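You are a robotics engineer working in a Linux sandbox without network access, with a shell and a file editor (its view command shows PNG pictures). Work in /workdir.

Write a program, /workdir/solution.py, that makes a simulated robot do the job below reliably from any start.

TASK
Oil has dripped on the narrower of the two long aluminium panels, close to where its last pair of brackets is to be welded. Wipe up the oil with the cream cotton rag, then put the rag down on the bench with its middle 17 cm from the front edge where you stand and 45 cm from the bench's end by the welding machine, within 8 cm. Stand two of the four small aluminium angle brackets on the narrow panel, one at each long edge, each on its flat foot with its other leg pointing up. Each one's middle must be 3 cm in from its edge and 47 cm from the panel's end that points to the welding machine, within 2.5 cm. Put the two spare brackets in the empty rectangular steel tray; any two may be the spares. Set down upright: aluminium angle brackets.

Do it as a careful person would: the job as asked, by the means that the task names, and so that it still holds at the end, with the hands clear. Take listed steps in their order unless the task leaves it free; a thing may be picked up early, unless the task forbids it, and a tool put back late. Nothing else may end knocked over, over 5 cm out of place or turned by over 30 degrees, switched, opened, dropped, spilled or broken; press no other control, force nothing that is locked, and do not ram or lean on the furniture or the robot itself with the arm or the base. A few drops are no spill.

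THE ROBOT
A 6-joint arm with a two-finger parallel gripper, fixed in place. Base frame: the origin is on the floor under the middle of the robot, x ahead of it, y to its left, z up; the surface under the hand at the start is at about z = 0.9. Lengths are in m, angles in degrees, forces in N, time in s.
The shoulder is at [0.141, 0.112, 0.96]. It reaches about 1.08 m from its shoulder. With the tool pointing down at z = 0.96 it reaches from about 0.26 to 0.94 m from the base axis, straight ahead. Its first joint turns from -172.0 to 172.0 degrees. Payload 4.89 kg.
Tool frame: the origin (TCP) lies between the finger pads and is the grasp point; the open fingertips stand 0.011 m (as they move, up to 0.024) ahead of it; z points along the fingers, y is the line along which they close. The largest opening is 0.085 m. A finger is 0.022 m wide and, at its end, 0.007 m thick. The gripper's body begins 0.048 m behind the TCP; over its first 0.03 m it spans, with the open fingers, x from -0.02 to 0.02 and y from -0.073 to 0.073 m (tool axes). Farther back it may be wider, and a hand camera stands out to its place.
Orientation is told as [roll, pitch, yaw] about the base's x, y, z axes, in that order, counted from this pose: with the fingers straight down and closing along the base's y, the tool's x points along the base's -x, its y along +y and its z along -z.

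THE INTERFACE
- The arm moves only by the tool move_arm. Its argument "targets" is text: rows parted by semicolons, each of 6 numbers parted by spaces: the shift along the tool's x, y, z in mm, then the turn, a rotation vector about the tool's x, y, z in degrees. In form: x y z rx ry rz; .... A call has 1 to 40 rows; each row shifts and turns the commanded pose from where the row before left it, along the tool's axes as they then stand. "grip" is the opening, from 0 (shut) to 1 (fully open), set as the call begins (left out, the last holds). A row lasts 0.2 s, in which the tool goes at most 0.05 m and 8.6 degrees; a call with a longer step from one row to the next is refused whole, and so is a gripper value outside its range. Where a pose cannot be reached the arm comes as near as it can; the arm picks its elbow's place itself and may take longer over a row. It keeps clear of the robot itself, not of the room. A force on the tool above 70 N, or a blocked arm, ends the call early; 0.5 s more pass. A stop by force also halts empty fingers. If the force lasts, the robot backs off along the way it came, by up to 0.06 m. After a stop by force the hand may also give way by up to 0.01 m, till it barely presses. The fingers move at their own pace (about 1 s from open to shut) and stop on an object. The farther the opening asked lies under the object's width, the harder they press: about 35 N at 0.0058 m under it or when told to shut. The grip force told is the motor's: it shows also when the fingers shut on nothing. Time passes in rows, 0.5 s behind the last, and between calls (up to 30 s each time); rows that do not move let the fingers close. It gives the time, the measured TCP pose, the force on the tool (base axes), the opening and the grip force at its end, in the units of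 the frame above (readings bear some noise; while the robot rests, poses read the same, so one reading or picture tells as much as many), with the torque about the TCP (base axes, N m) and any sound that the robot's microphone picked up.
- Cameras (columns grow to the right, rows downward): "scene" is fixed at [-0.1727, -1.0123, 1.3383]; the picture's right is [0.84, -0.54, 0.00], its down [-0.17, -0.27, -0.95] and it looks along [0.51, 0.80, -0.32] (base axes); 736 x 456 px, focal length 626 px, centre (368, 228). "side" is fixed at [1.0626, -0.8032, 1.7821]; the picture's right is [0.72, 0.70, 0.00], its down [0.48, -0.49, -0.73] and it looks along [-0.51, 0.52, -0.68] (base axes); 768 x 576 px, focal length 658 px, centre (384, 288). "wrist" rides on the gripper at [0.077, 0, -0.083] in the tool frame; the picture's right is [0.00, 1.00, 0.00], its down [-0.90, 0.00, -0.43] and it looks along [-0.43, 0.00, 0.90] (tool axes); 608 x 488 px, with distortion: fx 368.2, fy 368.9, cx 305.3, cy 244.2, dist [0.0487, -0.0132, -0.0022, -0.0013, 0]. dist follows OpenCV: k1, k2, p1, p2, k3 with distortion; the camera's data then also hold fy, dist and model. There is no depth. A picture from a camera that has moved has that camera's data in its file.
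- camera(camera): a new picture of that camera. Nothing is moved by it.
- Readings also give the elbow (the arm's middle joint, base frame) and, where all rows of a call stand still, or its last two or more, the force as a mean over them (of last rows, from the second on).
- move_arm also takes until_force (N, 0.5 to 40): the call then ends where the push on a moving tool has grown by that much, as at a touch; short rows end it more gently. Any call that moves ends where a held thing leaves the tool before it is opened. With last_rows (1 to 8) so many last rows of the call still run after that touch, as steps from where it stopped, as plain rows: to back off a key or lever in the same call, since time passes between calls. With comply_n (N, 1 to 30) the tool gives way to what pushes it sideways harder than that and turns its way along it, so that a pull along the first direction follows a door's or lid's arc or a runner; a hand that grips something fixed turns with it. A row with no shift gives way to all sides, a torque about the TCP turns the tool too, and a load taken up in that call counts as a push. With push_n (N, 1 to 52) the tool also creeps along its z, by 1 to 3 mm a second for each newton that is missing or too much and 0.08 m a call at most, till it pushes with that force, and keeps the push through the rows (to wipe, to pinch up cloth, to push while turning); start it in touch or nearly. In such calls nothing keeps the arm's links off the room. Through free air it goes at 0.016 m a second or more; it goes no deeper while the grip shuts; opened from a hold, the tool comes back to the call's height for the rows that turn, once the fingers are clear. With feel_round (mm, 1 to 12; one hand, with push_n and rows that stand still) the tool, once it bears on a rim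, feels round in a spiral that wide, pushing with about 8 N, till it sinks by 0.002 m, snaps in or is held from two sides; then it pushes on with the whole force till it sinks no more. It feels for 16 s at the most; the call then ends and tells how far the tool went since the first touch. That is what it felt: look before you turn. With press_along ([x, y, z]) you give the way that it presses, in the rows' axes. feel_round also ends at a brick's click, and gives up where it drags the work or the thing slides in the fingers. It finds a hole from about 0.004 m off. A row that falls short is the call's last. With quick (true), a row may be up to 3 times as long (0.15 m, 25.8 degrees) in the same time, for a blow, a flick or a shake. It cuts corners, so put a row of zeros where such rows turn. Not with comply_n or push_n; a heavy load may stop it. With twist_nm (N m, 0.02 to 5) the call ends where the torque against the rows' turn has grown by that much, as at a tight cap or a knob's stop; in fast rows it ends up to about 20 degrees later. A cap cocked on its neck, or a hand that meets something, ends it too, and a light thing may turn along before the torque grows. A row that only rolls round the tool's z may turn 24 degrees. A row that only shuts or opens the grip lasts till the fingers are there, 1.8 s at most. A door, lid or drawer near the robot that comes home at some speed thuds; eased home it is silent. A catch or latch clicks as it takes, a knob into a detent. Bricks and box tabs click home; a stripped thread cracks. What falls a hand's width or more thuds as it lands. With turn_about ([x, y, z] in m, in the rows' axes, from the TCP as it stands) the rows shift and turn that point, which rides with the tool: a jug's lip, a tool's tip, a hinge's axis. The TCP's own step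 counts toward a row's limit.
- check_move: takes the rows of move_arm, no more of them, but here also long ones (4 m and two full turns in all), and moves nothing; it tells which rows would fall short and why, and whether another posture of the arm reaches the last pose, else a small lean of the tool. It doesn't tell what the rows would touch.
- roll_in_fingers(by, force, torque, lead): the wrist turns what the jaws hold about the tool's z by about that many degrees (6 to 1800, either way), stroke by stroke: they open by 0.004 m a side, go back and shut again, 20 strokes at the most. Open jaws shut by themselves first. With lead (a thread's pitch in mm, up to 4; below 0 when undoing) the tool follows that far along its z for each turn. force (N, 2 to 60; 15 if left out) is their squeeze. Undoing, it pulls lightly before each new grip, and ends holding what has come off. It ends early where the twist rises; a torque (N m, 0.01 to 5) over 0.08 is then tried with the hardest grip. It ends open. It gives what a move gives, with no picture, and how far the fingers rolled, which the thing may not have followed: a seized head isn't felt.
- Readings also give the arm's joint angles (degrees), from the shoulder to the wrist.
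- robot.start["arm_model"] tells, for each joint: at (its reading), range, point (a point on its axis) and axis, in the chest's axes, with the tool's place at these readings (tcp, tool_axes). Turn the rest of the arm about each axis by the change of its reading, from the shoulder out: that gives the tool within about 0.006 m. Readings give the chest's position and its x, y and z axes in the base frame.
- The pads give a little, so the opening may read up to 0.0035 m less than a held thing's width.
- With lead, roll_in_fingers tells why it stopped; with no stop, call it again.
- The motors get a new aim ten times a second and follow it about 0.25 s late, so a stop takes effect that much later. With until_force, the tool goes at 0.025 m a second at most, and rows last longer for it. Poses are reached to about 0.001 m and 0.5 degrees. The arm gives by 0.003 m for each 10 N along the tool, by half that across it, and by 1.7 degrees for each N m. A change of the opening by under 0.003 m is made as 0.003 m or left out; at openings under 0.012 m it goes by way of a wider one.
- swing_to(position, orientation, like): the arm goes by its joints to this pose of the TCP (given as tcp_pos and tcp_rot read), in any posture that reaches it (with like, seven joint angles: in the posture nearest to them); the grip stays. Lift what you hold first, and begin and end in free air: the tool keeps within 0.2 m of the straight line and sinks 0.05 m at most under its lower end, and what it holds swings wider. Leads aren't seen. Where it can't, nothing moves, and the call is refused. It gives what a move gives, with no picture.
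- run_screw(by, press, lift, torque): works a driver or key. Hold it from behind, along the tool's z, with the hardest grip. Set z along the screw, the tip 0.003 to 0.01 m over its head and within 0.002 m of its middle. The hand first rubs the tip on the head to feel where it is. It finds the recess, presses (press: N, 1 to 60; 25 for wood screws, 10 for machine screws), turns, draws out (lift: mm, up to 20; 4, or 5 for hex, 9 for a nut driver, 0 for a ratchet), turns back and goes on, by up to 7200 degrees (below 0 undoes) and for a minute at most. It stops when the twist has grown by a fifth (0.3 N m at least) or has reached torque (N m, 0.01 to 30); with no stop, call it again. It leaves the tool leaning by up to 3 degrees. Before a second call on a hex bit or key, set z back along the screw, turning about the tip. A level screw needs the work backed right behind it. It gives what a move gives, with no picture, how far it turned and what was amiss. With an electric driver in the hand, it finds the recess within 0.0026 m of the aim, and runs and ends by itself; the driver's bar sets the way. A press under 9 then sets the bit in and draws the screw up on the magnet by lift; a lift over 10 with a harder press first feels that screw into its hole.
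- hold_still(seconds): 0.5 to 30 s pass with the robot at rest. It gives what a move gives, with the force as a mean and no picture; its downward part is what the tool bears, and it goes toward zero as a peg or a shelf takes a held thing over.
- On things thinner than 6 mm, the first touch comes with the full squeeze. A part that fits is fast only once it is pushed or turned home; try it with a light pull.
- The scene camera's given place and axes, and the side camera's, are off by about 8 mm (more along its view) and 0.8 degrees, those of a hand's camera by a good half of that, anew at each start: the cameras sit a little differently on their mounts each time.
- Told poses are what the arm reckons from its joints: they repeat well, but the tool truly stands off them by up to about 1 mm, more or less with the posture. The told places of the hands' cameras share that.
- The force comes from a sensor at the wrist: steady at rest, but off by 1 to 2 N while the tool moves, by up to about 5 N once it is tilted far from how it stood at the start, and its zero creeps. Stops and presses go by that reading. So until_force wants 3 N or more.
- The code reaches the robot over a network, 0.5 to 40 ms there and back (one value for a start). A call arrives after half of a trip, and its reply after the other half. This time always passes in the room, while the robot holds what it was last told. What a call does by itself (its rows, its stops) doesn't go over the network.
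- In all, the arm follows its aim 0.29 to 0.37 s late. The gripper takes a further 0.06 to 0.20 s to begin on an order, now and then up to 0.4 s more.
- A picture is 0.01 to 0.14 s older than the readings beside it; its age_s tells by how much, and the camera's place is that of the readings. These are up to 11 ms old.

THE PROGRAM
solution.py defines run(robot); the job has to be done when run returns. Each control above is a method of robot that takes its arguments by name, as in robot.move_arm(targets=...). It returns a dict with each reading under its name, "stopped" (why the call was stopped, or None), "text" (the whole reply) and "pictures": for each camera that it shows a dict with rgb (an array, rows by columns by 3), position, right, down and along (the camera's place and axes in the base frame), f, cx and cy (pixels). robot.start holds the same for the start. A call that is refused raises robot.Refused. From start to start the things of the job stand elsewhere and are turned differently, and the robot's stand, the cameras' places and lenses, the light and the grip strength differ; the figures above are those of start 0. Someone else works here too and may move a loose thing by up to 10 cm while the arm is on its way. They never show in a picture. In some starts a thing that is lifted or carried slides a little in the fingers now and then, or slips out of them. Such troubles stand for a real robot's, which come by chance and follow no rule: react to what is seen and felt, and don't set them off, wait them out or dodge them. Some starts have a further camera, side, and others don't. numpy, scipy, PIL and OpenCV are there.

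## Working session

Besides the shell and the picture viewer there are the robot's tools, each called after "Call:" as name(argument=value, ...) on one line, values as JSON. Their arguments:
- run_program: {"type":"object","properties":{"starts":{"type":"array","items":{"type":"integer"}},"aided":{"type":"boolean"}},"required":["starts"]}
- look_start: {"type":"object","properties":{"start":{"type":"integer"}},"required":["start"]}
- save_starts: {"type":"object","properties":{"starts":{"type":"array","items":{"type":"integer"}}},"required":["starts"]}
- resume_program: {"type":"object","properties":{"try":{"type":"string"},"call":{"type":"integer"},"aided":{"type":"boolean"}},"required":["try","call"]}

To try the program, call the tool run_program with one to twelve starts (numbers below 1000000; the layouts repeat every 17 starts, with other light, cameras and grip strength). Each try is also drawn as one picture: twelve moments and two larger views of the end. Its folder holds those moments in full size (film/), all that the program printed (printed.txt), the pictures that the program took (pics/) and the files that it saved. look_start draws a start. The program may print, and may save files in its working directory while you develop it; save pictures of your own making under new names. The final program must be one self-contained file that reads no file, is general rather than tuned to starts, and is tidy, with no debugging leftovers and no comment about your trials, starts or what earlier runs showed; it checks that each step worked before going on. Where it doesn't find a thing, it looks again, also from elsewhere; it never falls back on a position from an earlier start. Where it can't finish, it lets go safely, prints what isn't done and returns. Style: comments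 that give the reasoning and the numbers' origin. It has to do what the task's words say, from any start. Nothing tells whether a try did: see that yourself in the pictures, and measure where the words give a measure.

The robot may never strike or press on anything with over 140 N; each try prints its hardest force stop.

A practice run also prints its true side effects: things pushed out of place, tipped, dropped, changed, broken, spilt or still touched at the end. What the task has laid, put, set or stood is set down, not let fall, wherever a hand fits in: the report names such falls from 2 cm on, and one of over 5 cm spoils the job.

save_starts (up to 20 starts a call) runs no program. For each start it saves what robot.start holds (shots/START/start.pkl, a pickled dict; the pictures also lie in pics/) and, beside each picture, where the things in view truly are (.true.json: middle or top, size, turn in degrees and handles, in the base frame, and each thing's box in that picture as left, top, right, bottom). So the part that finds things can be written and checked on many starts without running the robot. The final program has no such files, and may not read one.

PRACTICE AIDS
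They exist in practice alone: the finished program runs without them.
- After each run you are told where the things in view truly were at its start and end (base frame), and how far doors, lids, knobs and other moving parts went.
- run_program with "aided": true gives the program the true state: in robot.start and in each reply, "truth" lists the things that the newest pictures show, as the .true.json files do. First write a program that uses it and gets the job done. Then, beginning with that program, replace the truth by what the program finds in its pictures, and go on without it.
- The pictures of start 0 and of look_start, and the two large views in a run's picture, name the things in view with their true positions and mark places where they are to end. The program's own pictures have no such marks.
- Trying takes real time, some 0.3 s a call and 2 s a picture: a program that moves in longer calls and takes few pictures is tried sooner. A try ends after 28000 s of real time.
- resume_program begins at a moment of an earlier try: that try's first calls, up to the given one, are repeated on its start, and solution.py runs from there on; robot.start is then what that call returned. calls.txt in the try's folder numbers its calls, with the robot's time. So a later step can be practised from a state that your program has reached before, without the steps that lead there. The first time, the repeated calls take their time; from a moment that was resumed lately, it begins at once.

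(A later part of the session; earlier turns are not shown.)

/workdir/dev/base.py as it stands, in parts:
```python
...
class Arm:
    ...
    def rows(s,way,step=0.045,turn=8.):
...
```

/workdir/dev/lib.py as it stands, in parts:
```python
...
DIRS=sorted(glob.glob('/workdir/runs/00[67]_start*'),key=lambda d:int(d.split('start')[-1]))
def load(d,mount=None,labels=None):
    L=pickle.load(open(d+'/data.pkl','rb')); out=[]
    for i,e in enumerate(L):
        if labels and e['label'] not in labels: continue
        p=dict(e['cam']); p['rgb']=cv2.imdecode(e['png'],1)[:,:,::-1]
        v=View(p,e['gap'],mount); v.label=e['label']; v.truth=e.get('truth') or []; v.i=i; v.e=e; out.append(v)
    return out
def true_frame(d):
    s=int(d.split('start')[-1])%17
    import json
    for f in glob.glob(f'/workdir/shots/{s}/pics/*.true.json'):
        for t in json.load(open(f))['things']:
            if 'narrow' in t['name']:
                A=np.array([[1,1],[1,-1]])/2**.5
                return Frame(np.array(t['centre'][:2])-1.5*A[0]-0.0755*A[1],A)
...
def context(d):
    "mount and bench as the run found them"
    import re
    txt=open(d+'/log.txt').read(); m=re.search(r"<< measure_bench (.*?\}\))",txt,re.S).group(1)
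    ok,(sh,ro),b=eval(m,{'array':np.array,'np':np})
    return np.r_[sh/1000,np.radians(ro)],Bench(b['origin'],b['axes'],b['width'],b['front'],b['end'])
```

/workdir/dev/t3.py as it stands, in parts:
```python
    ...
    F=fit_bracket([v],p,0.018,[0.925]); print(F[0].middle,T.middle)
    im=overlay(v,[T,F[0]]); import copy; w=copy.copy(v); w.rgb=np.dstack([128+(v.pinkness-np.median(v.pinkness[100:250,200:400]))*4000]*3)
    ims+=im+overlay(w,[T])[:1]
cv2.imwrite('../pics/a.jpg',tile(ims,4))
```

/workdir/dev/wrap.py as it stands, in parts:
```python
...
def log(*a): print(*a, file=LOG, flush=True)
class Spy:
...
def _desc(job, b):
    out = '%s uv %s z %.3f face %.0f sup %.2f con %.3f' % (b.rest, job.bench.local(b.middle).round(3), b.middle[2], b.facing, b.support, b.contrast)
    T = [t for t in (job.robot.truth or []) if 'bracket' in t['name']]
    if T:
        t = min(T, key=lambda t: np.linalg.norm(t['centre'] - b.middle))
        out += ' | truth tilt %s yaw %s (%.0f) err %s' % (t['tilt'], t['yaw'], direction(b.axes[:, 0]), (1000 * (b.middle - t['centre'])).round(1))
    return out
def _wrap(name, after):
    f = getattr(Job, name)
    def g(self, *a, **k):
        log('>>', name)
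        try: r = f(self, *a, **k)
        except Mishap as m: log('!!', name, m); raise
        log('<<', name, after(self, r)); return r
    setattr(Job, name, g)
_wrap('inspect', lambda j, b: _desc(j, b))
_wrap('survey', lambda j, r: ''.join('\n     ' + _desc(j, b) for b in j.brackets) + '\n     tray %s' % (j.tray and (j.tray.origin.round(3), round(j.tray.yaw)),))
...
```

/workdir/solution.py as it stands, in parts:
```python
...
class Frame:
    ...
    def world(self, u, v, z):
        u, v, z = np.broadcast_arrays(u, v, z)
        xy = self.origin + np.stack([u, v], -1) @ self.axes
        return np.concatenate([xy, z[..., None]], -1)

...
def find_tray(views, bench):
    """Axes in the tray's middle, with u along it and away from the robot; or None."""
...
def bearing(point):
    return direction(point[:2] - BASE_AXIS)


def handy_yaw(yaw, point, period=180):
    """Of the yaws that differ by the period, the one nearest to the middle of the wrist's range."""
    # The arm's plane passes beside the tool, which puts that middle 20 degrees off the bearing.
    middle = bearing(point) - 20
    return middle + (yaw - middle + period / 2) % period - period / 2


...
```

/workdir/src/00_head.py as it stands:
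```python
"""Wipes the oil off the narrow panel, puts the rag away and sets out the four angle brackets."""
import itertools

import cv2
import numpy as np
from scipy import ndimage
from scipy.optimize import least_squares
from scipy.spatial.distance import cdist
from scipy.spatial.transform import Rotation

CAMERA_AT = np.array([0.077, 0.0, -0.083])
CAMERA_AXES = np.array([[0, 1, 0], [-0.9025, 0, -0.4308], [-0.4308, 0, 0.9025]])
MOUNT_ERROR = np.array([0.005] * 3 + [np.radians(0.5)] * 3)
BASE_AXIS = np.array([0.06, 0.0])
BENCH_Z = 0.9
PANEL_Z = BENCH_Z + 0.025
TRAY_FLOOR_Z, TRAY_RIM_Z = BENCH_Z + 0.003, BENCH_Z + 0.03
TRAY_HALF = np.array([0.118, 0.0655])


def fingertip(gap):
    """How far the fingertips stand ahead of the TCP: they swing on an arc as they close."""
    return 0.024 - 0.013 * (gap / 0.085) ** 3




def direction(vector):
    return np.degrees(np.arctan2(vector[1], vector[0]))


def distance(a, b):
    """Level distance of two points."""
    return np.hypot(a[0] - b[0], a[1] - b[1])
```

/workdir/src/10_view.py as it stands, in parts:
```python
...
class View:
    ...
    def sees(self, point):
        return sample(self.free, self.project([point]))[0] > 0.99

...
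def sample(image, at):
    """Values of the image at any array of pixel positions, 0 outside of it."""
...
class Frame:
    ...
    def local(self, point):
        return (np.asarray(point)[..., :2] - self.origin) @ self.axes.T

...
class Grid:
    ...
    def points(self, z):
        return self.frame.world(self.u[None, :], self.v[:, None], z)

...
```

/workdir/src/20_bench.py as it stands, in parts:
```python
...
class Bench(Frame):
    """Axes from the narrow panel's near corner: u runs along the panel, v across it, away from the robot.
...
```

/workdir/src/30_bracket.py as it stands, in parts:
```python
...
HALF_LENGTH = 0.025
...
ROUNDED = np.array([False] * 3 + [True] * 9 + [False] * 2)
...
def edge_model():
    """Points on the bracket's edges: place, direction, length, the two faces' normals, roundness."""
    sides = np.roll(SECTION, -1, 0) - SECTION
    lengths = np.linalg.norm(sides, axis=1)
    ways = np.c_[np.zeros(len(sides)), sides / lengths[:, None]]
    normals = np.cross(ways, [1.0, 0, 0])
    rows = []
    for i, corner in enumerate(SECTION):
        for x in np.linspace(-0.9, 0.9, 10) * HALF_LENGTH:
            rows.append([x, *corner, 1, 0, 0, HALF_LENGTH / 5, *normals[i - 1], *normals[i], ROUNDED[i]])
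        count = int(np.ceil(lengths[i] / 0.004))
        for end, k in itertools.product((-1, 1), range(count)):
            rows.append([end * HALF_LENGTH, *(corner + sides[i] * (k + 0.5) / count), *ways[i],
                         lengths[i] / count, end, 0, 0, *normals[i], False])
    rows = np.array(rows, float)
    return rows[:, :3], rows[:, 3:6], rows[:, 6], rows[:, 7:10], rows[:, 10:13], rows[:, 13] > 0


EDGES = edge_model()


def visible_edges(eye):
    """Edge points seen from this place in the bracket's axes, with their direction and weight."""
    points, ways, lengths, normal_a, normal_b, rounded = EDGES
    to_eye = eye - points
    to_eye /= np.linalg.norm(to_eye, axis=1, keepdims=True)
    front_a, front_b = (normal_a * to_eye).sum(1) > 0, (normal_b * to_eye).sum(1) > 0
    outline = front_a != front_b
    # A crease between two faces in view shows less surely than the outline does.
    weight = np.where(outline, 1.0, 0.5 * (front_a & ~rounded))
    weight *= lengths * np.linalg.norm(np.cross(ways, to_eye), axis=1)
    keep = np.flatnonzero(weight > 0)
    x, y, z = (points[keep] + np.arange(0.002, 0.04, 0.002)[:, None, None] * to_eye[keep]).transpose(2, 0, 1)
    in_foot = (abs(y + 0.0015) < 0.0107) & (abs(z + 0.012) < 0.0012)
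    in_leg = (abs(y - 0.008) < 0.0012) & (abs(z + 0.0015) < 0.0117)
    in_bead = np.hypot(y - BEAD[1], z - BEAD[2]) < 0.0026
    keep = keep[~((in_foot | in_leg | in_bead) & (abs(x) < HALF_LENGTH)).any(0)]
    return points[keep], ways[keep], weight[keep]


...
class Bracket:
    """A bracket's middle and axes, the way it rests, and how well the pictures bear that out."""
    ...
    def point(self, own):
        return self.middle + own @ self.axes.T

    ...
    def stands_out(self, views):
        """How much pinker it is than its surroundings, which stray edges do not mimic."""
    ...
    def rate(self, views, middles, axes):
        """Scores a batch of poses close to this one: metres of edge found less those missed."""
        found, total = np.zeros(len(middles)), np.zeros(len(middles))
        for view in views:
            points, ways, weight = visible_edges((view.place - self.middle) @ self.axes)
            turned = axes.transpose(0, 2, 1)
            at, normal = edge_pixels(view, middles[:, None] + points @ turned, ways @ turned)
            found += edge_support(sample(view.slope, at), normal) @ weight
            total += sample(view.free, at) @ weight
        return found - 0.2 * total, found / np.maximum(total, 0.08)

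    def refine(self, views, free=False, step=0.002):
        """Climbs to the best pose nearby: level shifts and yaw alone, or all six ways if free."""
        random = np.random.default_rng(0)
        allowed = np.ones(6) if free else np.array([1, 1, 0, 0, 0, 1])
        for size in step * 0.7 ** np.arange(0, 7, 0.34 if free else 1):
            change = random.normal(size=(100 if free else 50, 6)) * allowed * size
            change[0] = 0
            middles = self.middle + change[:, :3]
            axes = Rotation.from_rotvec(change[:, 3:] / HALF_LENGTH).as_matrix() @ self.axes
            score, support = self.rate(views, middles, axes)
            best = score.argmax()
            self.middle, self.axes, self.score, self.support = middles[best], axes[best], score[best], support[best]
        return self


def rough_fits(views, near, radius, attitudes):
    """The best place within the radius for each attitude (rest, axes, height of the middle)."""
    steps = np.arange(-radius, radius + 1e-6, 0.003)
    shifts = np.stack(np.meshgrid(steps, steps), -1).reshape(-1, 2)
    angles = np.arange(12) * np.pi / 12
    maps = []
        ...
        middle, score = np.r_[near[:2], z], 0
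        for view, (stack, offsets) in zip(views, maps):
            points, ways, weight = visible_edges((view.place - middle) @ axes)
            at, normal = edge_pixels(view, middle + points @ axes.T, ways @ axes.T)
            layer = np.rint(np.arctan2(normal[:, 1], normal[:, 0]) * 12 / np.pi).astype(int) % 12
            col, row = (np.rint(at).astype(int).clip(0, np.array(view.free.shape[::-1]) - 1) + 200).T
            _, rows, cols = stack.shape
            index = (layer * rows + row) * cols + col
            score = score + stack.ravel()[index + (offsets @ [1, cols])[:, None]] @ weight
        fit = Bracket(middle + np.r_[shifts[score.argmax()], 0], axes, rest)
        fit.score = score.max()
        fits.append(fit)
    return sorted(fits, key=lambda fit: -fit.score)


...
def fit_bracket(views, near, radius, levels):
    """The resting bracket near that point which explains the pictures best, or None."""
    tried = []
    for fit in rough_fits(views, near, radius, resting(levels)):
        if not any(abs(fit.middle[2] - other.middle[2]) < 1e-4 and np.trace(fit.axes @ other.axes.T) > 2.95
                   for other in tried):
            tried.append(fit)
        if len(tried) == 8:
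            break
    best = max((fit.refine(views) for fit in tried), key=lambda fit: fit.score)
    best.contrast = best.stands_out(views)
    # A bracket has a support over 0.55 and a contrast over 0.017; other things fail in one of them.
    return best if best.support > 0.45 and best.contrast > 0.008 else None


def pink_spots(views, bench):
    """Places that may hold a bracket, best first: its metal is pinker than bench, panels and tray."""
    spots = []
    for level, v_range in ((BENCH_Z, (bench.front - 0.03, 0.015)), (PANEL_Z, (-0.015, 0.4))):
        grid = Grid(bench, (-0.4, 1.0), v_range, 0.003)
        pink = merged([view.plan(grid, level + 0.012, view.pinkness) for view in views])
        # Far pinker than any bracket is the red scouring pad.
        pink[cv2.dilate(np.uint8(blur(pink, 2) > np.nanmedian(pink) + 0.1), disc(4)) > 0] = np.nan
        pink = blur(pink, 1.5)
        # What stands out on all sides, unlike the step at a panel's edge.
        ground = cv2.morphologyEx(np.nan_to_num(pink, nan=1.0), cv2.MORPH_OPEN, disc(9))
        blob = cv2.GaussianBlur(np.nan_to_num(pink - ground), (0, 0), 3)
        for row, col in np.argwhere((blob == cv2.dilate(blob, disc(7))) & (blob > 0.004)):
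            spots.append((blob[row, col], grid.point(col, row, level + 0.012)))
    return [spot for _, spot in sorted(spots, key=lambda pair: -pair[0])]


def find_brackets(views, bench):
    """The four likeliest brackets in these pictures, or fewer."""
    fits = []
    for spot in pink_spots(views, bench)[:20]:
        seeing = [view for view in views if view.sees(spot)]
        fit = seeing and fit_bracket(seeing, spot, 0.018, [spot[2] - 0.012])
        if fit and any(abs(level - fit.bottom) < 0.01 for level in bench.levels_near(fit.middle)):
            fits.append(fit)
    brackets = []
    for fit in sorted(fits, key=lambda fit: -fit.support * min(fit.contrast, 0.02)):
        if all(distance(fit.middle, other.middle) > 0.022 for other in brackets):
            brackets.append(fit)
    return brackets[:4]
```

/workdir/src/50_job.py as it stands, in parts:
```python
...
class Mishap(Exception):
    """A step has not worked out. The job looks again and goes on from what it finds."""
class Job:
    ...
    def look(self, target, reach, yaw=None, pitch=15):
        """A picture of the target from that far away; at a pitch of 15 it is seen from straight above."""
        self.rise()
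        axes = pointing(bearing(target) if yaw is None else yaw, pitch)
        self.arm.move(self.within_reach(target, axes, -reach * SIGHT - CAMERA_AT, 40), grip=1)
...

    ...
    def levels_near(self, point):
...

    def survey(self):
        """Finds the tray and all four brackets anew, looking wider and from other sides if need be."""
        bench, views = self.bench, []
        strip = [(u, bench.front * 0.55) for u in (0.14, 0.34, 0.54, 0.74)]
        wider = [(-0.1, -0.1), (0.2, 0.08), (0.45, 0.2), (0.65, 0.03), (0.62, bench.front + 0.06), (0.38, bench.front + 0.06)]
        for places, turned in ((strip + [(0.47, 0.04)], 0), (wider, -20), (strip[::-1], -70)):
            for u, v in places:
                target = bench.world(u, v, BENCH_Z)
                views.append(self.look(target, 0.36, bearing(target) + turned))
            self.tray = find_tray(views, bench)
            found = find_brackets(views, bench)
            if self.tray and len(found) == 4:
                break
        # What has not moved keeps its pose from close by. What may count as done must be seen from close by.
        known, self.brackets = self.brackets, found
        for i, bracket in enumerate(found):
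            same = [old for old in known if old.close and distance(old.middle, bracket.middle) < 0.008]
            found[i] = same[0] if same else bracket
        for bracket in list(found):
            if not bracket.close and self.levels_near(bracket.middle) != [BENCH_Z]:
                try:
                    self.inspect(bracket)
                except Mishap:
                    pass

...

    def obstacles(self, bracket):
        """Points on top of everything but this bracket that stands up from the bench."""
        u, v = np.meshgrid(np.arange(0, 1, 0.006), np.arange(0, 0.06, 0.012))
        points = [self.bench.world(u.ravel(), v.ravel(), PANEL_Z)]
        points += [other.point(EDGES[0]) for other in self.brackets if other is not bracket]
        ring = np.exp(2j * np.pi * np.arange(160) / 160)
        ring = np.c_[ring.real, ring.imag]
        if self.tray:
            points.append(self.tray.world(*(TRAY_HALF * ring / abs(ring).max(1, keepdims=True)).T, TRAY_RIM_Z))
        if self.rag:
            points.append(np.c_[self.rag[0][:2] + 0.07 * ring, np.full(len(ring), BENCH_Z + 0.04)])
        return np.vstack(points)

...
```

```bash
cd /workdir; python - <<'EOF'
import re
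p='src/30_bracket.py'; s=open(p).read()
s=s.replace('''        count = int(np.ceil(lengths[i] / 0.004))
''','''        # A line that runs on past the ends is the edge of a panel, the bench or the tray: it counts against.
        for x in (-0.038, -0.031, 0.031, 0.038):
            rows.append([x, *corner, 1, 0, 0, -HALF_LENGTH / 3, *normals[i - 1], *normals[i], ROUNDED[i]])
        count = int(np.ceil(lengths[i] / 0.004))
''')
s=s.replace('''    keep = np.flatnonzero(weight > 0)
    x, y, z = (points[keep] + np.arange(0.002, 0.04, 0.002)[:, None, None] * to_eye[keep]).transpose(2, 0, 1)
''','''    keep = np.flatnonzero(weight)
    x, y, z = (points[keep] + np.arange(0.002, 0.04, 0.002)[:, None, None] * to_eye[keep]).transpose(2, 0, 1)
''')
s=s.replace('''    keep = keep[~((in_foot | in_leg | in_bead) & (abs(x) < HALF_LENGTH)).any(0)]''',
'''    keep = keep[~((in_foot | in_leg | in_bead) & ((abs(x) < HALF_LENGTH) | (weight[keep] < 0))).any(0)]''')
s=s.replace("total += sample(view.free, at) @ weight","total += sample(view.free, at) @ np.maximum(weight, 0)")
s=s.replace('''            score = score + stack.ravel()[index + (offsets @ [1, cols])[:, None]] @ weight''',
'''            score = score + stack.ravel()[index + (offsets @ [1, cols])[:, None]] @ weight + 0.3 * weight[weight < 0].sum()''')
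s=s.replace('''    best = max((fit.refine(views) for fit in tried), key=lambda fit: fit.score)
    best.contrast = best.stands_out(views)
    # A bracket has a support over 0.55 and a contrast over 0.017; other things fail in one of them.
    return best if best.support > 0.45 and best.contrast > 0.008 else None
''','''    for fit in tried:
        fit.refine(views).contrast = fit.stands_out(views)
    return max((fit for fit in tried if fit.support > SUP and fit.contrast > CON), key=lambda fit: fit.score, default=None)
''')
s=s.replace("EDGES = edge_model()","EDGES = edge_model()\nSUP, CON = 0.38, 0.006")
open(p,'w').write(s)
p='src/50_job.py'; s=open(p).read()
s=s.replace("other.point(EDGES[0]) for","other.point(EDGES[0][EDGES[2] > 0]) for")
open(p,'w').write(s)
EOF
cat > dev/t_sv3.py <<'EOF'
exec(open('/workdir/dev/lib.py').read())
SUP,CON=0.15,0.004
M=pickle.load(open('/workdir/dev/mounts.pkl','rb'))
def sets():
    for d in DIRS[::2]:
        T=true_frame(d); b=Bench(T.origin,T.axes,0.148,-0.357,-0.57); V=load(d,M[d][1])
        yield d,b,[v for v in V if v.label in('strip','panel')]
    for d in glob.glob('/workdir/runs/009*'):
        mount,b=context(d); V=load(d,mount); g=[]
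        for v in V+[None]:
            if v and v.label=='survey': g.append(v)
            elif g: yield d,b,g[:5]; g=[]
tr,fa=[],[]
for d,b,views in sets():
    T={tuple(t['centre']):t for v in views for t in v.truth if 'bracket' in t['name']}; got=0
    for s in pink_spots(views,b)[:20]:
        seeing=[v for v in views if v.sees(s)]
        f=seeing and fit_bracket(seeing,s,0.018,[s[2]-0.012])
        if not f: continue
        c=min(T,key=lambda c:np.linalg.norm(f.middle-c)); e=np.linalg.norm(f.middle-c)
        (tr if e<0.006 else fa).append((f.support,f.contrast)); got+=e<0.006
        if e>0.006 and f.support>0.3 or e<0.006 and (f.support<0.5 or f.rest!='upright'): print('   ',e<0.006,'%.3f'%e,f.rest,b.local(f.middle).round(3),len(seeing),'%.2f %.3f'%(f.support,f.contrast))
    print(d[-11:],len(T),got)
print(np.percentile(tr,[0,5,50,95],axis=0).T.round(3)); print(np.percentile(fa,[50,95,100],axis=0).T.round(3))
EOF
time python dev/t_sv3.py
```

```text
    False 0.476 upright [0.965 0.012] 1 0.33 0.014
    False 0.369 upright [ 0.898 -0.26 ] 1 0.44 0.005
/006_start1 4 4
    False 0.422 upright [0.95  0.012] 1 0.35 0.008
    False 0.285 upright [0.801 0.017] 1 0.36 0.007
    False 0.164 upright [ 0.204 -0.162] 1 0.40 0.008
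/007_start3 4 4
    False 0.480 upright [0.957 0.011] 1 0.30 0.017
    False 0.363 on its leg [ 0.853 -0.045] 1 0.33 0.009
    False 0.280 upright [0.694 0.029] 2 0.34 0.017
    False 0.460 on its leg [0.268 0.19 ] 2 0.31 0.005
/007_start5 4 4
    False 0.443 upright [0.954 0.011] 1 0.36 0.014
    False 0.408 upright [0.021 0.016] 1 0.34 0.005
    False 0.278 upright [0.772 0.03 ] 1 0.47 0.012
    False 0.203 upright [0.685 0.029] 2 0.39 0.011
    False 0.381 on its leg [ 0.89  -0.203] 1 0.35 0.004
/007_start7 4 4
    False 0.448 upright [0.948 0.013] 1 0.38 0.020
/007_start9 4 4
    False 0.473 on one end [0.017 0.012] 1 0.41 0.014
    False 0.206 on its leg [ 0.777 -0.175] 1 0.40 0.007
    False 0.338 heel up [ 0.892 -0.239] 1 0.43 0.005
007_start11 4 4
    False 0.008 upright [ 0.468 -0.34 ] 2 0.61 0.041
    False 0.008 upright [ 0.326 -0.207] 1 0.83 0.039
    False 0.007 upright [ 0.523 -0.171] 2 0.62 0.037
    False 0.345 upright [0.817 0.022] 1 0.54 0.025
    False 0.374 on its leg [0.024 0.015] 1 0.31 0.008
    False 0.293 on one end [0.764 0.007] 1 0.40 0.008
    False 0.378 upright [ 0.893 -0.256] 1 0.34 0.007
007_start13 4 1
    False 0.444 upright [0.964 0.013] 1 0.42 0.013
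    False 0.401 upright [ 0.901 -0.257] 1 0.44 0.007
007_start15 4 4
    False 0.463 upright [0.955 0.01 ] 1 0.30 0.014
    False 0.290 on one end [0.757 0.011] 1 0.32 0.005
    False 0.385 on its leg [ 0.906 -0.24 ] 1 0.38 0.006
    False 0.472 upright [-0.136 -0.133] 1 0.37 0.006
009_start13 4 4
    False 0.256 upright [0.964 0.012] 1 0.38 0.014
    False 0.204 upright [ 0.904 -0.233] 1 0.40 0.006
    False 0.236 on the other end [ 0.959 -0.199] 1 0.38 0.007
    False 0.620 on its leg [-0.131 -0.125] 1 0.37 0.011
    False 0.168 heel up [ 0.895 -0.174] 1 0.32 0.004
009_start13 4 4
    False 0.326 upright [0.836 0.026] 1 0.36 0.072
    False 0.428 upright [-0.07  -0.211] 1 0.40 0.009
    False 0.388 upright [ 0.895 -0.238] 1 0.46 0.004
009_start15 4 4
    False 0.037 heel up [0.478 0.023] 2 0.30 0.011
    False 0.585 on its leg [-0.065 -0.206] 1 0.38 0.005
    False 0.098 upright [ 0.895 -0.239] 1 0.45 0.007
    False 0.120 upright [ 0.924 -0.157] 1 0.33 0.004
009_start15 4 4
    False 0.206 upright [0.833 0.011] 1 0.36 0.017
    False 0.097 upright [ 0.894 -0.239] 1 0.47 0.007
    False 0.585 on its leg [-0.065 -0.206] 1 0.38 0.008
009_start15 4 4
    False 0.244 upright [0.942 0.012] 1 0.40 0.017
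    False 0.207 upright [0.833 0.012] 1 0.36 0.019
    False 0.591 upright [-0.07  -0.211] 1 0.38 0.007
    False 0.097 upright [ 0.895 -0.239] 1 0.45 0.007
    False 0.610 on its leg [-0.123 -0.112] 1 0.31 0.015
    False 0.084 on its leg [ 0.677 -0.254] 2 0.33 0.005
009_start15 4 4
    False 0.243 upright [0.94  0.012] 1 0.39 0.013
    False 0.221 upright [0.84  0.027] 1 0.36 0.038
    False 0.591 upright [-0.07  -0.211] 1 0.40 0.008
    False 0.207 upright [0.823 0.014] 1 0.42 0.024
009_start15 4 4
    False 0.241 upright [0.937 0.012] 1 0.38 0.017
    False 0.585 on its leg [-0.065 -0.206] 1 0.38 0.006
    False 0.096 upright [ 0.893 -0.24 ] 1 0.44 0.007
    False 0.611 on its leg [-0.124 -0.112] 1 0.33 0.015
009_start15 4 4
    False 0.397 upright [0.935 0.011] 1 0.34 0.019
    False 0.240 on one end [0.757 0.013] 1 0.33 0.008
    False 0.404 heel up [-0.079 -0.21 ] 1 0.43 0.005
    False 0.346 heel up [ 0.896 -0.225] 1 0.35 0.004
    False 0.223 on one end [0.74  0.003] 1 0.30 0.008
/009_start2 4 4
    False 0.080 on its leg [ 0.655 -0.196] 2 0.36 0.005
    False 0.638 on the other end [-0.112 -0.231] 1 0.33 0.006
    False 0.603 heel up [-0.109 -0.133] 1 0.31 0.010
    False 0.604 heel up [-0.082 -0.211] 1 0.43 0.006
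/009_start2 4 4
[[0.515 0.578 0.752 0.797]
 [0.012 0.014 0.032 0.06 ]]
[[0.328 0.459 0.829]
 [0.007 0.024 0.072]]
real	1m50.687s
user	1m46.546s
sys	0m2.442s
```

```bash
cd /workdir; python - <<'EOF'
p='src/30_bracket.py'; s=open(p).read()
s=s.replace("SUP, CON = 0.38, 0.006\n","").replace("EDGES = edge_model()\nSUP, CON = 0.38, 0.006","EDGES = edge_model()")
s=s.replace('''    for fit in tried:
        fit.refine(views).contrast = fit.stands_out(views)
    return max((fit for fit in tried if fit.support > SUP and fit.contrast > CON), key=lambda fit: fit.score, default=None)
''','''    return max((fit for fit in tried if fit.refine(views).plausible), key=lambda fit: fit.score, default=None)
''')
s=s.replace('''            self.middle, self.axes, self.score, self.support = middles[best], axes[best], score[best], support[best]
        return self
''','''            self.middle, self.axes, self.score, self.support = middles[best], axes[best], score[best], support[best]
        self.contrast = self.stands_out(views)
        return self

    @property
    def plausible(self):
        # A bracket has a support over 0.5 and a contrast over 0.012; most other things fail in one of them.
        return self.support > 0.42 and self.contrast > 0.008
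''')
s=s.replace('''(BENCH_Z, (bench.front - 0.03, 0.015))''','''(BENCH_Z, (bench.front - 0.01, 0.015))''')
s=s.replace('''    """The four likeliest brackets in these pictures, or fewer."""''','''    """What looks like a bracket in these pictures, the likeliest first."""''')
s=s.replace('''        if fit and any(abs(level - fit.bottom) < 0.01 for level in bench.levels_near(fit.middle)):
            fits.append(fit)
    brackets = []
    for fit in sorted(fits, key=lambda fit: -fit.support * min(fit.contrast, 0.02)):
        if all(distance(fit.middle, other.middle) > 0.022 for other in brackets):
            brackets.append(fit)
    return brackets[:4]
''','''        if fit and bench.local(fit.middle)[1] > bench.front - 0.01:
            fits.append(fit)
    return sorted(fits, key=lambda fit: -fit.support * min(fit.contrast, 0.015))
''')
open(p,'w').write(s)
p='src/50_job.py'; s=open(p).read()
a=s.index("        for places, turned in ((strip + [(0.47, 0.04)]"); b=s.index("    def obstacles")
s=s[:a]+'''        known, self.brackets = [bracket for bracket in self.brackets if bracket.close], []
        for places, turned in ((strip + [(0.47, 0.04)], 0), (wider, -20), (strip[::-1], -70)):
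            for u, v in places:
                target = bench.world(u, v, BENCH_Z)
                views.append(self.look(target, 0.36, bearing(target) + turned))
            self.tray = find_tray(views, bench)
            # One that has not moved keeps its pose from close by.
            for bracket in known:
                again = copy.copy(bracket).refine([view for view in views if view.sees(bracket.middle)])
                if again.plausible and distance(again.middle, bracket.middle) < 0.005 and self.is_new(bracket):
                    self.brackets.append(bracket)
            doubtful = 0
            for bracket in find_brackets(views, bench) if len(self.brackets) < 4 else []:
                if len(self.brackets) == 4 or doubtful == 3 or not self.is_new(bracket):
                    continue
                # A weak find, or one that could count as done, has to be borne out from close by.
                if bracket.support < 0.6 or bracket.contrast < 0.02 or self.levels_near(bracket.middle) != [BENCH_Z]:
                    bracket = self.measure(bracket.middle, direction(bracket.axes[:, 0]))
                if bracket and self.is_new(bracket):
                    self.brackets.append(bracket)
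                else:
                    doubtful += 1
            if self.tray and len(self.brackets) == 4:
                return

    def is_new(self, bracket):
        # Two brackets side by side have their middles 0.025 m apart.
        return all(distance(bracket.middle, other.middle) > 0.02 for other in self.brackets)

    def measure(self, near, yaw):
        """The bracket near this point as seen from close by and from two sides, or None."""
        yaw = handy_yaw(yaw, near)
        side = 60 if yaw < bearing(near) - 20 else -60
        views = [self.look(near, 0.22, yaw + side, -10), self.look(near, 0.22, yaw, 0)]
        bracket = fit_bracket(views, near, 0.027, self.levels_near(near))
        if bracket:
            bracket.close = True
        return bracket

    def inspect(self, bracket, near=None):
        """Measures the bracket anew and puts that in its place in the list."""
        self.brackets.remove(bracket)
        bracket = self.measure(bracket.middle if near is None else near, direction(bracket.axes[:, 0]))
        if not bracket or not self.is_new(bracket):
            raise Mishap("a bracket is not where it was")
        self.brackets.append(bracket)
        return bracket

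'''+s[b:]
open(p,'w').write(s)
p='src/00_head.py'; s=open(p).read()
s=s.replace("import itertools","import copy\nimport itertools")
open(p,'w').write(s)
p='dev/wrap.py'; s=open(p).read()
s=s.replace("_wrap('inspect', lambda j, b: _desc(j, b))","_wrap('inspect', lambda j, b: '')\n_wrap('measure', lambda j, b: b and _desc(j, b))")
s=s.replace("        log('>>', name)\n","")
open(p,'w').write(s)
EOF
cat src/*.py dev/wrap.py > solution.py; python -c "import ast;ast.parse(open('solution.py').read())"; python - <<'EOF'
exec(open('/workdir/dev/lib.py').read())
b=Bracket([0,0,0],np.eye(3),'upright'); print(copy.copy(b).refine([]).plausible)
EOF
```

```text
False
```

Call:
run_program(starts=[17,18,20,21,22,23,24,25,26,27,28,29], aided=true)

```text
start 17: the program ran to its end; ended at 847 s after 669 calls; force stops 0; side effects: none; picture: runs/010_start17/film.png
truly, at the start (base frame, m): cotton rag middle [0.306, -0.377, 0.901], its own corners [[0.221, -0.242, 0.901], [0.171, -0.454, 0.901], [0.384, -0.506, 0.901], [0.435, -0.294, 0.901]], 100% lying open; front strip on the welding bench top [0.339, -0.297, 0.9], turned -135.0 degrees; aluminium bracket middle [0.697, -0.021, 0.913], turned -135.0 degrees; narrow aluminium panel middle [1.494, 0.444, 0.913], turned -135.0 degrees; aluminium bracket middle [0.597, -0.107, 0.913], turned -155.0 degrees; aluminium bracket middle [0.552, 0.016, 0.913], turned 154.0 degrees; steel tray top [0.851, 0.068, 0.903], turned 31.0 degrees; aluminium bracket middle [0.494, -0.177, 0.913], turned -119.0 degrees; steel tray middle [0.851, 0.068, 0.915], turned 31.0 degrees
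truly, at the end (base frame, m): cotton rag middle [0.17, -0.509, 0.912], its own corners [[0.164, -0.446, 0.905], [0.12, -0.516, 0.901], [0.152, -0.555, 0.904], [0.203, -0.503, 0.901]], 30% lying open; front strip on the welding bench top [0.339, -0.297, 0.9], turned -135.0 degrees; aluminium bracket middle [0.796, -0.315, 0.938], turned -135.0 degrees; narrow aluminium panel middle [1.494, 0.444, 0.913], turned -135.0 degrees; aluminium bracket middle [0.754, -0.265, 0.938], turned 42.0 degrees; aluminium bracket middle [0.88, 0.088, 0.917], turned 121.0 degrees; steel tray top [0.851, 0.068, 0.903], turned 31.0 degrees; aluminium bracket middle [0.734, -0.253, 0.94], turned -135.0 degrees; scouring pad middle [0.346, -0.672, 0.905], turned -50.0 degrees
Bracket: stopped in row 6: the held thing left the tool; the commanded pose is now the measured one
Bracket: stopped in row 4: the held thing left the tool; the commanded pose is now the measured one
Bracket: stopped in row 14: the held thing left the tool; the commanded pose is now the measured one
wiped True rag True left [0, 0] 3
real 1471

start 18: the program ran to its end; ended at 252 s after 227 calls; force stops 0; side effects: none; picture: runs/010_start18/film.png
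truly, at the start (base frame, m): cotton rag middle [0.306, -0.377, 0.901], its own corners [[0.221, -0.242, 0.901], [0.171, -0.454, 0.901], [0.384, -0.506, 0.901], [0.435, -0.294, 0.901]], 100% lying open; front strip on the welding bench top [0.339, -0.297, 0.9], turned -135.0 degrees; aluminium bracket middle [0.665, -0.139, 0.913], turned -135.0 degrees; narrow aluminium panel middle [1.494, 0.444, 0.913], turned -135.0 degrees; aluminium bracket middle [0.511, -0.109, 0.913], turned -155.0 degrees; aluminium bracket middle [0.555, 0.011, 0.913], turned -39.0 degrees; steel tray top [0.687, 0.079, 0.903], turned 126.0 degrees; aluminium bracket middle [0.453, -0.061, 0.913], turned 118.0 degrees; steel tray middle [0.687, 0.079, 0.915], turned 126.0 degrees
truly, at the end (base frame, m): cotton rag middle [0.16, -0.519, 0.913], its own corners [[0.163, -0.477, 0.901], [0.128, -0.503, 0.903], [0.201, -0.522, 0.901], [0.185, -0.537, 0.901]], 28% lying open; front strip on the welding bench top [0.339, -0.297, 0.9], turned -135.0 degrees; aluminium bracket middle [0.796, -0.316, 0.938], turned -135.0 degrees; narrow aluminium panel middle [1.494, 0.444, 0.913], turned -135.0 degrees; aluminium bracket middle [0.733, -0.255, 0.938], turned -135.0 degrees; aluminium bracket middle [0.706, 0.051, 0.917], turned 35.0 degrees; steel tray top [0.708, 0.098, 0.903], turned 131.0 degrees; aluminium bracket middle [0.693, 0.116, 0.917], turned -139.0 degrees; steel tray middle [0.708, 0.098, 0.915], turned 131.0 degrees
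wiped True rag True left [0, 0] 4
real 575

start 20: the program ran to its end; ended at 956 s after 738 calls; force stops 0; side effects: none; picture: runs/010_start20/film.png
truly, at the start (base frame, m): cotton rag middle [0.306, -0.377, 0.901], its own corners [[0.221, -0.242, 0.901], [0.171, -0.454, 0.901], [0.384, -0.506, 0.901], [0.435, -0.294, 0.901]], 100% lying open; front strip on the welding bench top [0.339, -0.297, 0.9], turned -135.0 degrees; aluminium bracket middle [0.693, -0.108, 0.913], turned -135.0 degrees; narrow aluminium panel middle [1.494, 0.444, 0.913], turned -135.0 degrees; aluminium bracket middle [0.618, -0.193, 0.913], turned -155.0 degrees; aluminium bracket middle [0.517, 0.048, 0.913], turned 15.0 degrees; steel tray top [0.741, 0.151, 0.903], turned 28.0 degrees; aluminium bracket middle [0.499, -0.167, 0.913], turned 61.0 degrees; steel tray middle [0.741, 0.151, 0.915], turned 28.0 degrees
truly, at the end (base frame, m): cotton rag middle [0.152, -0.525, 0.912], its own corners [[0.151, -0.41, 0.901], [0.11, -0.506, 0.903], [0.195, -0.583, 0.907], [0.176, -0.519, 0.901]], 32% lying open; front strip on the welding bench top [0.339, -0.297, 0.9], turned -135.0 degrees; aluminium bracket middle [0.795, -0.315, 0.938], turned -135.0 degrees; narrow aluminium panel middle [1.494, 0.444, 0.913], turned -135.0 degrees; aluminium bracket middle [0.733, -0.253, 0.938], turned -135.0 degrees; aluminium bracket middle [0.713, 0.134, 0.917], turned -63.0 degrees; steel tray top [0.741, 0.151, 0.903], turned 28.0 degrees; aluminium bracket middle [0.771, 0.169, 0.917], turned 117.0 degrees; scriber middle [0.754, -0.588, 0.929], turned -65.0 degrees
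Bracket: stopped in row 9: the held thing left the tool; the commanded pose is now the measured one
Bracket: stopped in row 4: the held thing left the tool; the commanded pose is now the measured one
wiped True rag True left [0, 0] 4
real 1587

start 21: the program ran to its end; ended at 222 s after 197 calls; force stops 0; side effects: none; picture: runs/010_start21/film.png
truly, at the start (base frame, m): cotton rag middle [0.27, -0.342, 0.901], its own corners [[0.186, -0.207, 0.901], [0.135, -0.419, 0.901], [0.349, -0.471, 0.901], [0.4, -0.259, 0.901]], 100% lying open; front strip on the welding bench top [0.304, -0.262, 0.9], turned -135.0 degrees; aluminium bracket middle [0.649, -0.079, 0.913], turned -135.0 degrees; narrow aluminium panel middle [1.458, 0.479, 0.913], turned -135.0 degrees; aluminium bracket middle [0.532, -0.163, 0.913], turned -155.0 degrees; aluminium bracket middle [0.508, -0.013, 0.913], turned 52.0 degrees; steel tray top [0.663, 0.118, 0.903], turned 142.0 degrees; aluminium bracket middle [0.454, -0.227, 0.913], turned 11.0 degrees; scouring pad middle [0.311, -0.636, 0.905], turned -50.0 degrees
truly, at the end (base frame, m): cotton rag middle [0.114, -0.489, 0.912], its own corners [[0.125, -0.436, 0.901], [0.09, -0.454, 0.901], [0.177, -0.49, 0.901], [0.151, -0.495, 0.901]], 26% lying open; front strip on the welding bench top [0.304, -0.262, 0.9], turned -135.0 degrees; aluminium bracket middle [0.761, -0.278, 0.938], turned -135.0 degrees; narrow aluminium panel middle [1.458, 0.479, 0.913], turned -135.0 degrees; aluminium bracket middle [0.699, -0.217, 0.938], turned -135.0 degrees; aluminium bracket middle [0.69, 0.096, 0.917], turned 53.0 degrees; steel tray top [0.663, 0.118, 0.903], turned 142.0 degrees; aluminium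 bracket middle [0.637, 0.135, 0.917], turned 53.0 degrees; scriber middle [0.719, -0.552, 0.929], turned -65.0 degrees; steel tray middle [0.663, 0.118, 0.915], turned 142.0 degrees
truly, parts that move: degreaser spray bottle trigger turns from 0 (shut) to 20 (open) degrees: -0 at the start, -0 to -0 on the way, -0 at the end
wiped True rag True left [0, 0] 4
real 545

start 22: the program ran to its end; ended at 234 s after 201 calls; force stops 0; side effects: none; picture: runs/010_start22/film.png
truly, at the start (base frame, m): cotton rag middle [0.306, -0.377, 0.901], its own corners [[0.221, -0.242, 0.901], [0.171, -0.454, 0.901], [0.384, -0.506, 0.901], [0.435, -0.294, 0.901]], 100% lying open; front strip on the welding bench top [0.339, -0.297, 0.9], turned -135.0 degrees; aluminium bracket middle [0.613, -0.058, 0.913], turned -135.0 degrees; narrow aluminium panel middle [1.494, 0.444, 0.913], turned -135.0 degrees; aluminium bracket middle [0.516, -0.088, 0.913], turned -155.0 degrees; aluminium bracket middle [0.545, -0.018, 0.913], turned -97.0 degrees; steel tray top [0.8, 0.118, 0.903], turned 167.0 degrees; aluminium bracket middle [0.436, -0.087, 0.913], turned 130.0 degrees; steel tray middle [0.8, 0.118, 0.915], turned 167.0 degrees
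truly, at the end (base frame, m): cotton rag middle [0.161, -0.518, 0.911], its own corners [[0.145, -0.392, 0.907], [0.149, -0.492, 0.901], [0.193, -0.57, 0.909], [0.176, -0.521, 0.901]], 38% lying open; front strip on the welding bench top [0.339, -0.297, 0.9], turned -135.0 degrees; aluminium bracket middle [0.795, -0.316, 0.938], turned -135.0 degrees; narrow aluminium panel middle [1.494, 0.444, 0.913], turned -135.0 degrees; aluminium bracket middle [0.733, -0.253, 0.938], turned -135.0 degrees; aluminium bracket middle [0.834, 0.111, 0.917], turned 77.0 degrees; steel tray top [0.8, 0.118, 0.903], turned 167.0 degrees; aluminium bracket middle [0.771, 0.122, 0.917], turned -103.0 degrees; scriber middle [0.754, -0.588, 0.929], turned -65.0 degrees
wiped True rag True left [0, 0] 4
real 541

start 23: the program ran to its end; ended at 280 s after 253 calls; force stops 0; side effects: none; picture: runs/010_start23/film.png
truly, at the start (base frame, m): cotton rag middle [0.377, -0.377, 0.901], its own corners [[0.292, -0.242, 0.901], [0.241, -0.454, 0.901], [0.455, -0.506, 0.901], [0.506, -0.294, 0.901]], 100% lying open; front strip on the welding bench top [0.41, -0.297, 0.9], turned -135.0 degrees; aluminium bracket middle [0.765, -0.069, 0.913], turned -135.0 degrees; narrow aluminium panel middle [1.564, 0.444, 0.913], turned -135.0 degrees; aluminium bracket middle [0.637, -0.185, 0.913], turned -155.0 degrees; aluminium bracket middle [0.587, -0.062, 0.913], turned 31.0 degrees; steel tray top [0.924, 0.076, 0.903], turned 31.0 degrees; aluminium bracket middle [0.473, -0.104, 0.913], turned -138.0 degrees; scouring pad middle [0.417, -0.672, 0.905], turned -50.0 degrees
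truly, at the end (base frame, m): cotton rag middle [0.22, -0.501, 0.912], its own corners [[0.227, -0.484, 0.901], [0.217, -0.465, 0.907], [0.239, -0.532, 0.901], [0.251, -0.486, 0.902]], 24% lying open; front strip on the welding bench top [0.41, -0.297, 0.9], turned -135.0 degrees; aluminium bracket middle [0.866, -0.315, 0.938], turned -135.0 degrees; narrow aluminium panel middle [1.564, 0.444, 0.913], turned -135.0 degrees; aluminium bracket middle [0.805, -0.254, 0.938], turned -135.0 degrees; aluminium bracket middle [0.898, 0.061, 0.917], turned -59.0 degrees; steel tray top [0.924, 0.076, 0.903], turned 31.0 degrees; aluminium bracket middle [0.955, 0.092, 0.917], turned 121.0 degrees; scriber middle [0.825, -0.588, 0.929], turned -65.0 degrees
truly, parts that move: degreaser spray bottle trigger turns from 0 (shut) to 20 (open) degrees: -0 at the start, -0 to -0 on the way, -0 at the end
wiped True rag True left [0, 0] 4
real 741

start 24: the program ran to its end; ended at 893 s after 685 calls; force stops 0; side effects: none; picture: runs/010_start24/film.png
truly, at the start (base frame, m): cotton rag middle [0.306, -0.448, 0.901], its own corners [[0.221, -0.313, 0.901], [0.171, -0.525, 0.901], [0.384, -0.577, 0.901], [0.435, -0.365, 0.901]], 100% lying open; front strip on the welding bench top [0.339, -0.368, 0.9], turned -135.0 degrees; aluminium bracket middle [0.683, -0.196, 0.913], turned -135.0 degrees; narrow aluminium panel middle [1.494, 0.373, 0.913], turned -135.0 degrees; aluminium bracket middle [0.545, -0.247, 0.913], turned -155.0 degrees; aluminium bracket middle [0.596, -0.172, 0.913], turned 15.0 degrees; steel tray top [0.718, 0.075, 0.903], turned 3.0 degrees; aluminium bracket middle [0.392, -0.211, 0.913], turned -27.0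 degrees; scouring pad middle [0.347, -0.742, 0.905], turned -50.0 degrees
truly, at the end (base frame, m): cotton rag middle [0.145, -0.6, 0.912], its own corners [[0.181, -0.562, 0.904], [0.107, -0.591, 0.901], [0.194, -0.618, 0.905], [0.185, -0.608, 0.901]], 23% lying open; front strip on the welding bench top [0.339, -0.368, 0.9], turned -135.0 degrees; aluminium bracket middle [0.796, -0.383, 0.938], turned 45.0 degrees; narrow aluminium panel middle [1.494, 0.373, 0.913], turned -135.0 degrees; aluminium bracket middle [0.734, -0.322, 0.938], turned -135.0 degrees; aluminium bracket middle [0.688, 0.072, 0.917], turned 93.0 degrees; steel tray top [0.718, 0.075, 0.903], turned 3.0 degrees; aluminium bracket middle [0.755, 0.076, 0.917], turned -87.0 degrees; scriber middle [0.754, -0.659, 0.929], turned -65.0 degrees
Bracket: stopped in row 5: the held thing left the tool; the commanded pose is now the measured one
Bracket: stopped in row 1: the held thing left the tool; the commanded pose is now the measured one
Bracket: stopped in row 5: the held thing left the tool; the commanded pose is now the measured one
wiped True rag True left [0, 0] 4
real 1543

start 25: the program ran to its end; ended at 1572 s after 1419 calls; force stops 0; side effects: none; picture: runs/010_start25/film.png
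truly, at the start (base frame, m): cotton rag middle [0.377, -0.377, 0.901], its own corners [[0.292, -0.242, 0.901], [0.241, -0.454, 0.901], [0.455, -0.506, 0.901], [0.506, -0.294, 0.901]], 100% lying open; front strip on the welding bench top [0.41, -0.297, 0.9], turned -135.0 degrees; aluminium bracket middle [0.652, -0.077, 0.913], turned -135.0 degrees; narrow aluminium panel middle [1.564, 0.444, 0.913], turned -135.0 degrees; aluminium bracket middle [0.614, -0.177, 0.913], turned -155.0 degrees; aluminium bracket middle [0.598, -0.066, 0.913], turned -137.0 degrees; steel tray top [0.828, 0.09, 0.903], turned 126.0 degrees; aluminium bracket middle [0.525, -0.054, 0.913], turned 50.0 degrees; scouring pad middle [0.417, -0.672, 0.905], turned -50.0 degrees
truly, at the end (base frame, m): cotton rag middle [0.264, -0.544, 0.914], its own corners [[0.275, -0.485, 0.901], [0.223, -0.551, 0.901], [0.323, -0.568, 0.901], [0.285, -0.548, 0.901]], 23% lying open; front strip on the welding bench top [0.41, -0.297, 0.9], turned -135.0 degrees; aluminium bracket middle [0.538, -0.226, 0.916], turned 145.0 degrees; narrow aluminium panel middle [1.564, 0.444, 0.913], turned -135.0 degrees; aluminium bracket middle [0.804, -0.253, 0.938], turned -135.0 degrees; aluminium bracket middle [0.536, -0.228, 0.913], turned 145.0 degrees; steel tray top [0.828, 0.09, 0.903], turned 126.0 degrees; aluminium bracket middle [0.808, 0.114, 0.917], turned 37.0 degrees
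Bracket: the spot is not free
Bracket: the spot is not free
Bracket: the spot is not free
Bracket: the spot is not free
Bracket: the spot is not free
wiped True rag True left [1, 1] 3
real 2669

start 26: the program ran to its end; ended at 288 s after 247 calls; force stops 0; side effects: none; picture: runs/010_start26/film.png
truly, at the start (base frame, m): cotton rag middle [0.27, -0.342, 0.901], its own corners [[0.186, -0.207, 0.901], [0.135, -0.419, 0.901], [0.349, -0.471, 0.901], [0.4, -0.259, 0.901]], 100% lying open; front strip on the welding bench top [0.304, -0.262, 0.9], turned -135.0 degrees; aluminium bracket middle [0.601, -0.015, 0.913], turned -135.0 degrees; narrow aluminium panel middle [1.458, 0.479, 0.913], turned -135.0 degrees; aluminium bracket middle [0.524, -0.126, 0.913], turned -155.0 degrees; aluminium bracket middle [0.494, 0.025, 0.913], turned 69.0 degrees; steel tray top [0.717, 0.212, 0.903], turned -83.0 degrees; aluminium bracket middle [0.319, -0.065, 0.913], turned -138.0 degrees; steel tray middle [0.717, 0.212, 0.915], turned -83.0 degrees
truly, at the end (base frame, m): cotton rag middle [0.108, -0.496, 0.912], its own corners [[0.13, -0.435, 0.901], [0.104, -0.464, 0.901], [0.144, -0.535, 0.901], [0.14, -0.485, 0.902]], 26% lying open; front strip on the welding bench top [0.304, -0.262, 0.9], turned -135.0 degrees; aluminium bracket middle [0.759, -0.28, 0.938], turned -135.0 degrees; narrow aluminium panel middle [1.458, 0.479, 0.913], turned -135.0 degrees; aluminium bracket middle [0.699, -0.218, 0.938], turned -135.0 degrees; aluminium bracket middle [0.713, 0.248, 0.917], turned 7.0 degrees; steel tray top [0.717, 0.212, 0.903], turned -83.0 degrees; aluminium bracket middle [0.723, 0.177, 0.917], turned -173.0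 degrees; scriber middle [0.719, -0.552, 0.929], turned -65.0 degrees
wiped True rag True left [0, 0] 4
real 687

start 27: the program ran to its end; ended at 230 s after 212 calls; force stops 0; side effects: none; picture: runs/010_start27/film.png
truly, at the start (base frame, m): cotton rag middle [0.341, -0.412, 0.901], its own corners [[0.257, -0.277, 0.901], [0.206, -0.49, 0.901], [0.42, -0.542, 0.901], [0.47, -0.33, 0.901]], 100% lying open; front strip on the welding bench top [0.375, -0.332, 0.9], turned -135.0 degrees; aluminium bracket middle [0.681, -0.113, 0.913], turned -135.0 degrees; narrow aluminium panel middle [1.529, 0.409, 0.913], turned -135.0 degrees; aluminium bracket middle [0.584, -0.217, 0.913], turned -155.0 degrees; aluminium bracket middle [0.563, -0.037, 0.913], turned -161.0 degrees; steel tray top [0.771, 0.102, 0.903], turned -133.0 degrees; aluminium bracket middle [0.466, -0.081, 0.913], turned -158.0 degrees; steel tray middle [0.771, 0.102, 0.915], turned -133.0 degrees
truly, at the end (base frame, m): cotton rag middle [0.19, -0.556, 0.913], its own corners [[0.2, -0.487, 0.906], [0.149, -0.546, 0.901], [0.222, -0.639, 0.901], [0.218, -0.565, 0.903]], 28% lying open; front strip on the welding bench top [0.375, -0.332, 0.9], turned -135.0 degrees; aluminium bracket middle [0.83, -0.349, 0.938], turned -135.0 degrees; narrow aluminium panel middle [1.529, 0.409, 0.913], turned -135.0 degrees; aluminium bracket middle [0.769, -0.287, 0.938], turned -135.0 degrees; aluminium bracket middle [0.793, 0.127, 0.917], turned 137.0 degrees; steel tray top [0.771, 0.102, 0.903], turned -133.0 degrees; aluminium bracket middle [0.751, 0.079, 0.917], turned 137.0 degrees; scriber middle [0.79, -0.623, 0.929], turned -65.0 degrees
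wiped True rag True left [0, 0] 4
real 537

start 28: the program ran to its end; ended at 411 s after 349 calls; force stops 0; side effects: none; picture: runs/010_start28/film.png
truly, at the start (base frame, m): cotton rag middle [0.27, -0.412, 0.901], its own corners [[0.186, -0.277, 0.901], [0.135, -0.49, 0.901], [0.349, -0.542, 0.901], [0.4, -0.33, 0.901]], 100% lying open; front strip on the welding bench top [0.304, -0.332, 0.9], turned -135.0 degrees; aluminium bracket middle [0.692, -0.116, 0.913], turned -135.0 degrees; narrow aluminium panel middle [1.458, 0.409, 0.913], turned -135.0 degrees; aluminium bracket middle [0.559, -0.143, 0.913], turned -155.0 degrees; aluminium bracket middle [0.539, -0.057, 0.913], turned -110.0 degrees; steel tray top [0.67, 0.044, 0.903], turned 48.0 degrees; aluminium bracket middle [0.428, -0.127, 0.913], turned -167.0 degrees; steel tray middle [0.67, 0.044, 0.915], turned 48.0 degrees
truly, at the end (base frame, m): cotton rag middle [0.16, -0.524, 0.91], its own corners [[0.158, -0.456, 0.903], [0.112, -0.508, 0.901], [0.218, -0.592, 0.903], [0.193, -0.521, 0.901]], 30% lying open; front strip on the welding bench top [0.304, -0.332, 0.9], turned -135.0 degrees; aluminium bracket middle [0.761, -0.347, 0.938], turned 45.0 degrees; narrow aluminium panel middle [1.458, 0.409, 0.913], turned -135.0 degrees; aluminium bracket middle [0.699, -0.285, 0.938], turned 45.0 degrees; aluminium bracket middle [0.652, 0.022, 0.917], turned -43.0 degrees; steel tray top [0.67, 0.044, 0.903], turned 48.0 degrees; aluminium bracket middle [0.695, 0.07, 0.917], turned 137.0 degrees; scriber middle [0.719, -0.623, 0.929], turned -65.0 degrees; steel tray middle [0.67, 0.044, 0.915], turned 48.0 degrees
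Bracket: stopped in row 7: the held thing left the tool; the commanded pose is now the measured one
wiped True rag True left [0, 0] 4
real 803

start 29: the program ran to its end; ended at 227 s after 201 calls; force stops 0; side effects: none; picture: runs/010_start29/film.png
truly, at the start (base frame, m): cotton rag middle [0.306, -0.306, 0.901], its own corners [[0.221, -0.171, 0.901], [0.171, -0.384, 0.901], [0.384, -0.436, 0.901], [0.435, -0.224, 0.901]], 100% lying open; front strip on the welding bench top [0.339, -0.226, 0.9], turned -135.0 degrees; aluminium bracket middle [0.706, 0.014, 0.913], turned -135.0 degrees; narrow aluminium panel middle [1.494, 0.514, 0.913], turned -135.0 degrees; aluminium bracket middle [0.534, -0.086, 0.913], turned -155.0 degrees; aluminium bracket middle [0.518, 0.004, 0.913], turned -75.0 degrees; steel tray top [0.805, 0.172, 0.903], turned 169.0 degrees; aluminium bracket middle [0.431, -0.058, 0.913], turned 177.0 degrees; scriber middle [0.754, -0.517, 0.929], turned -65.0 degrees; scouring pad middle [0.346, -0.601, 0.905], turned -50.0 degrees
truly, at the end (base frame, m): cotton rag middle [0.147, -0.453, 0.911], its own corners [[0.174, -0.39, 0.901], [0.093, -0.456, 0.901], [0.223, -0.475, 0.901], [0.176, -0.462, 0.902]], 29% lying open; front strip on the welding bench top [0.339, -0.226, 0.9], turned -135.0 degrees; aluminium bracket middle [0.796, -0.243, 0.938], turned -135.0 degrees; narrow aluminium panel middle [1.494, 0.514, 0.913], turned -135.0 degrees; aluminium bracket middle [0.734, -0.182, 0.938], turned -135.0 degrees; aluminium bracket middle [0.841, 0.167, 0.917], turned 79.0 degrees; steel tray top [0.805, 0.172, 0.903], turned 169.0 degrees; aluminium bracket middle [0.777, 0.177, 0.917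], turned -101.0 degrees; scriber middle [0.754, -0.517, 0.929], turned -65.0 degrees
truly, parts that move: degreaser spray bottle trigger turns from 0 (shut) to 20 (open) degrees: -0 at the start, -0 to -0 on the way, -0 at the end
wiped True rag True left [0, 0] 4
real 522
```

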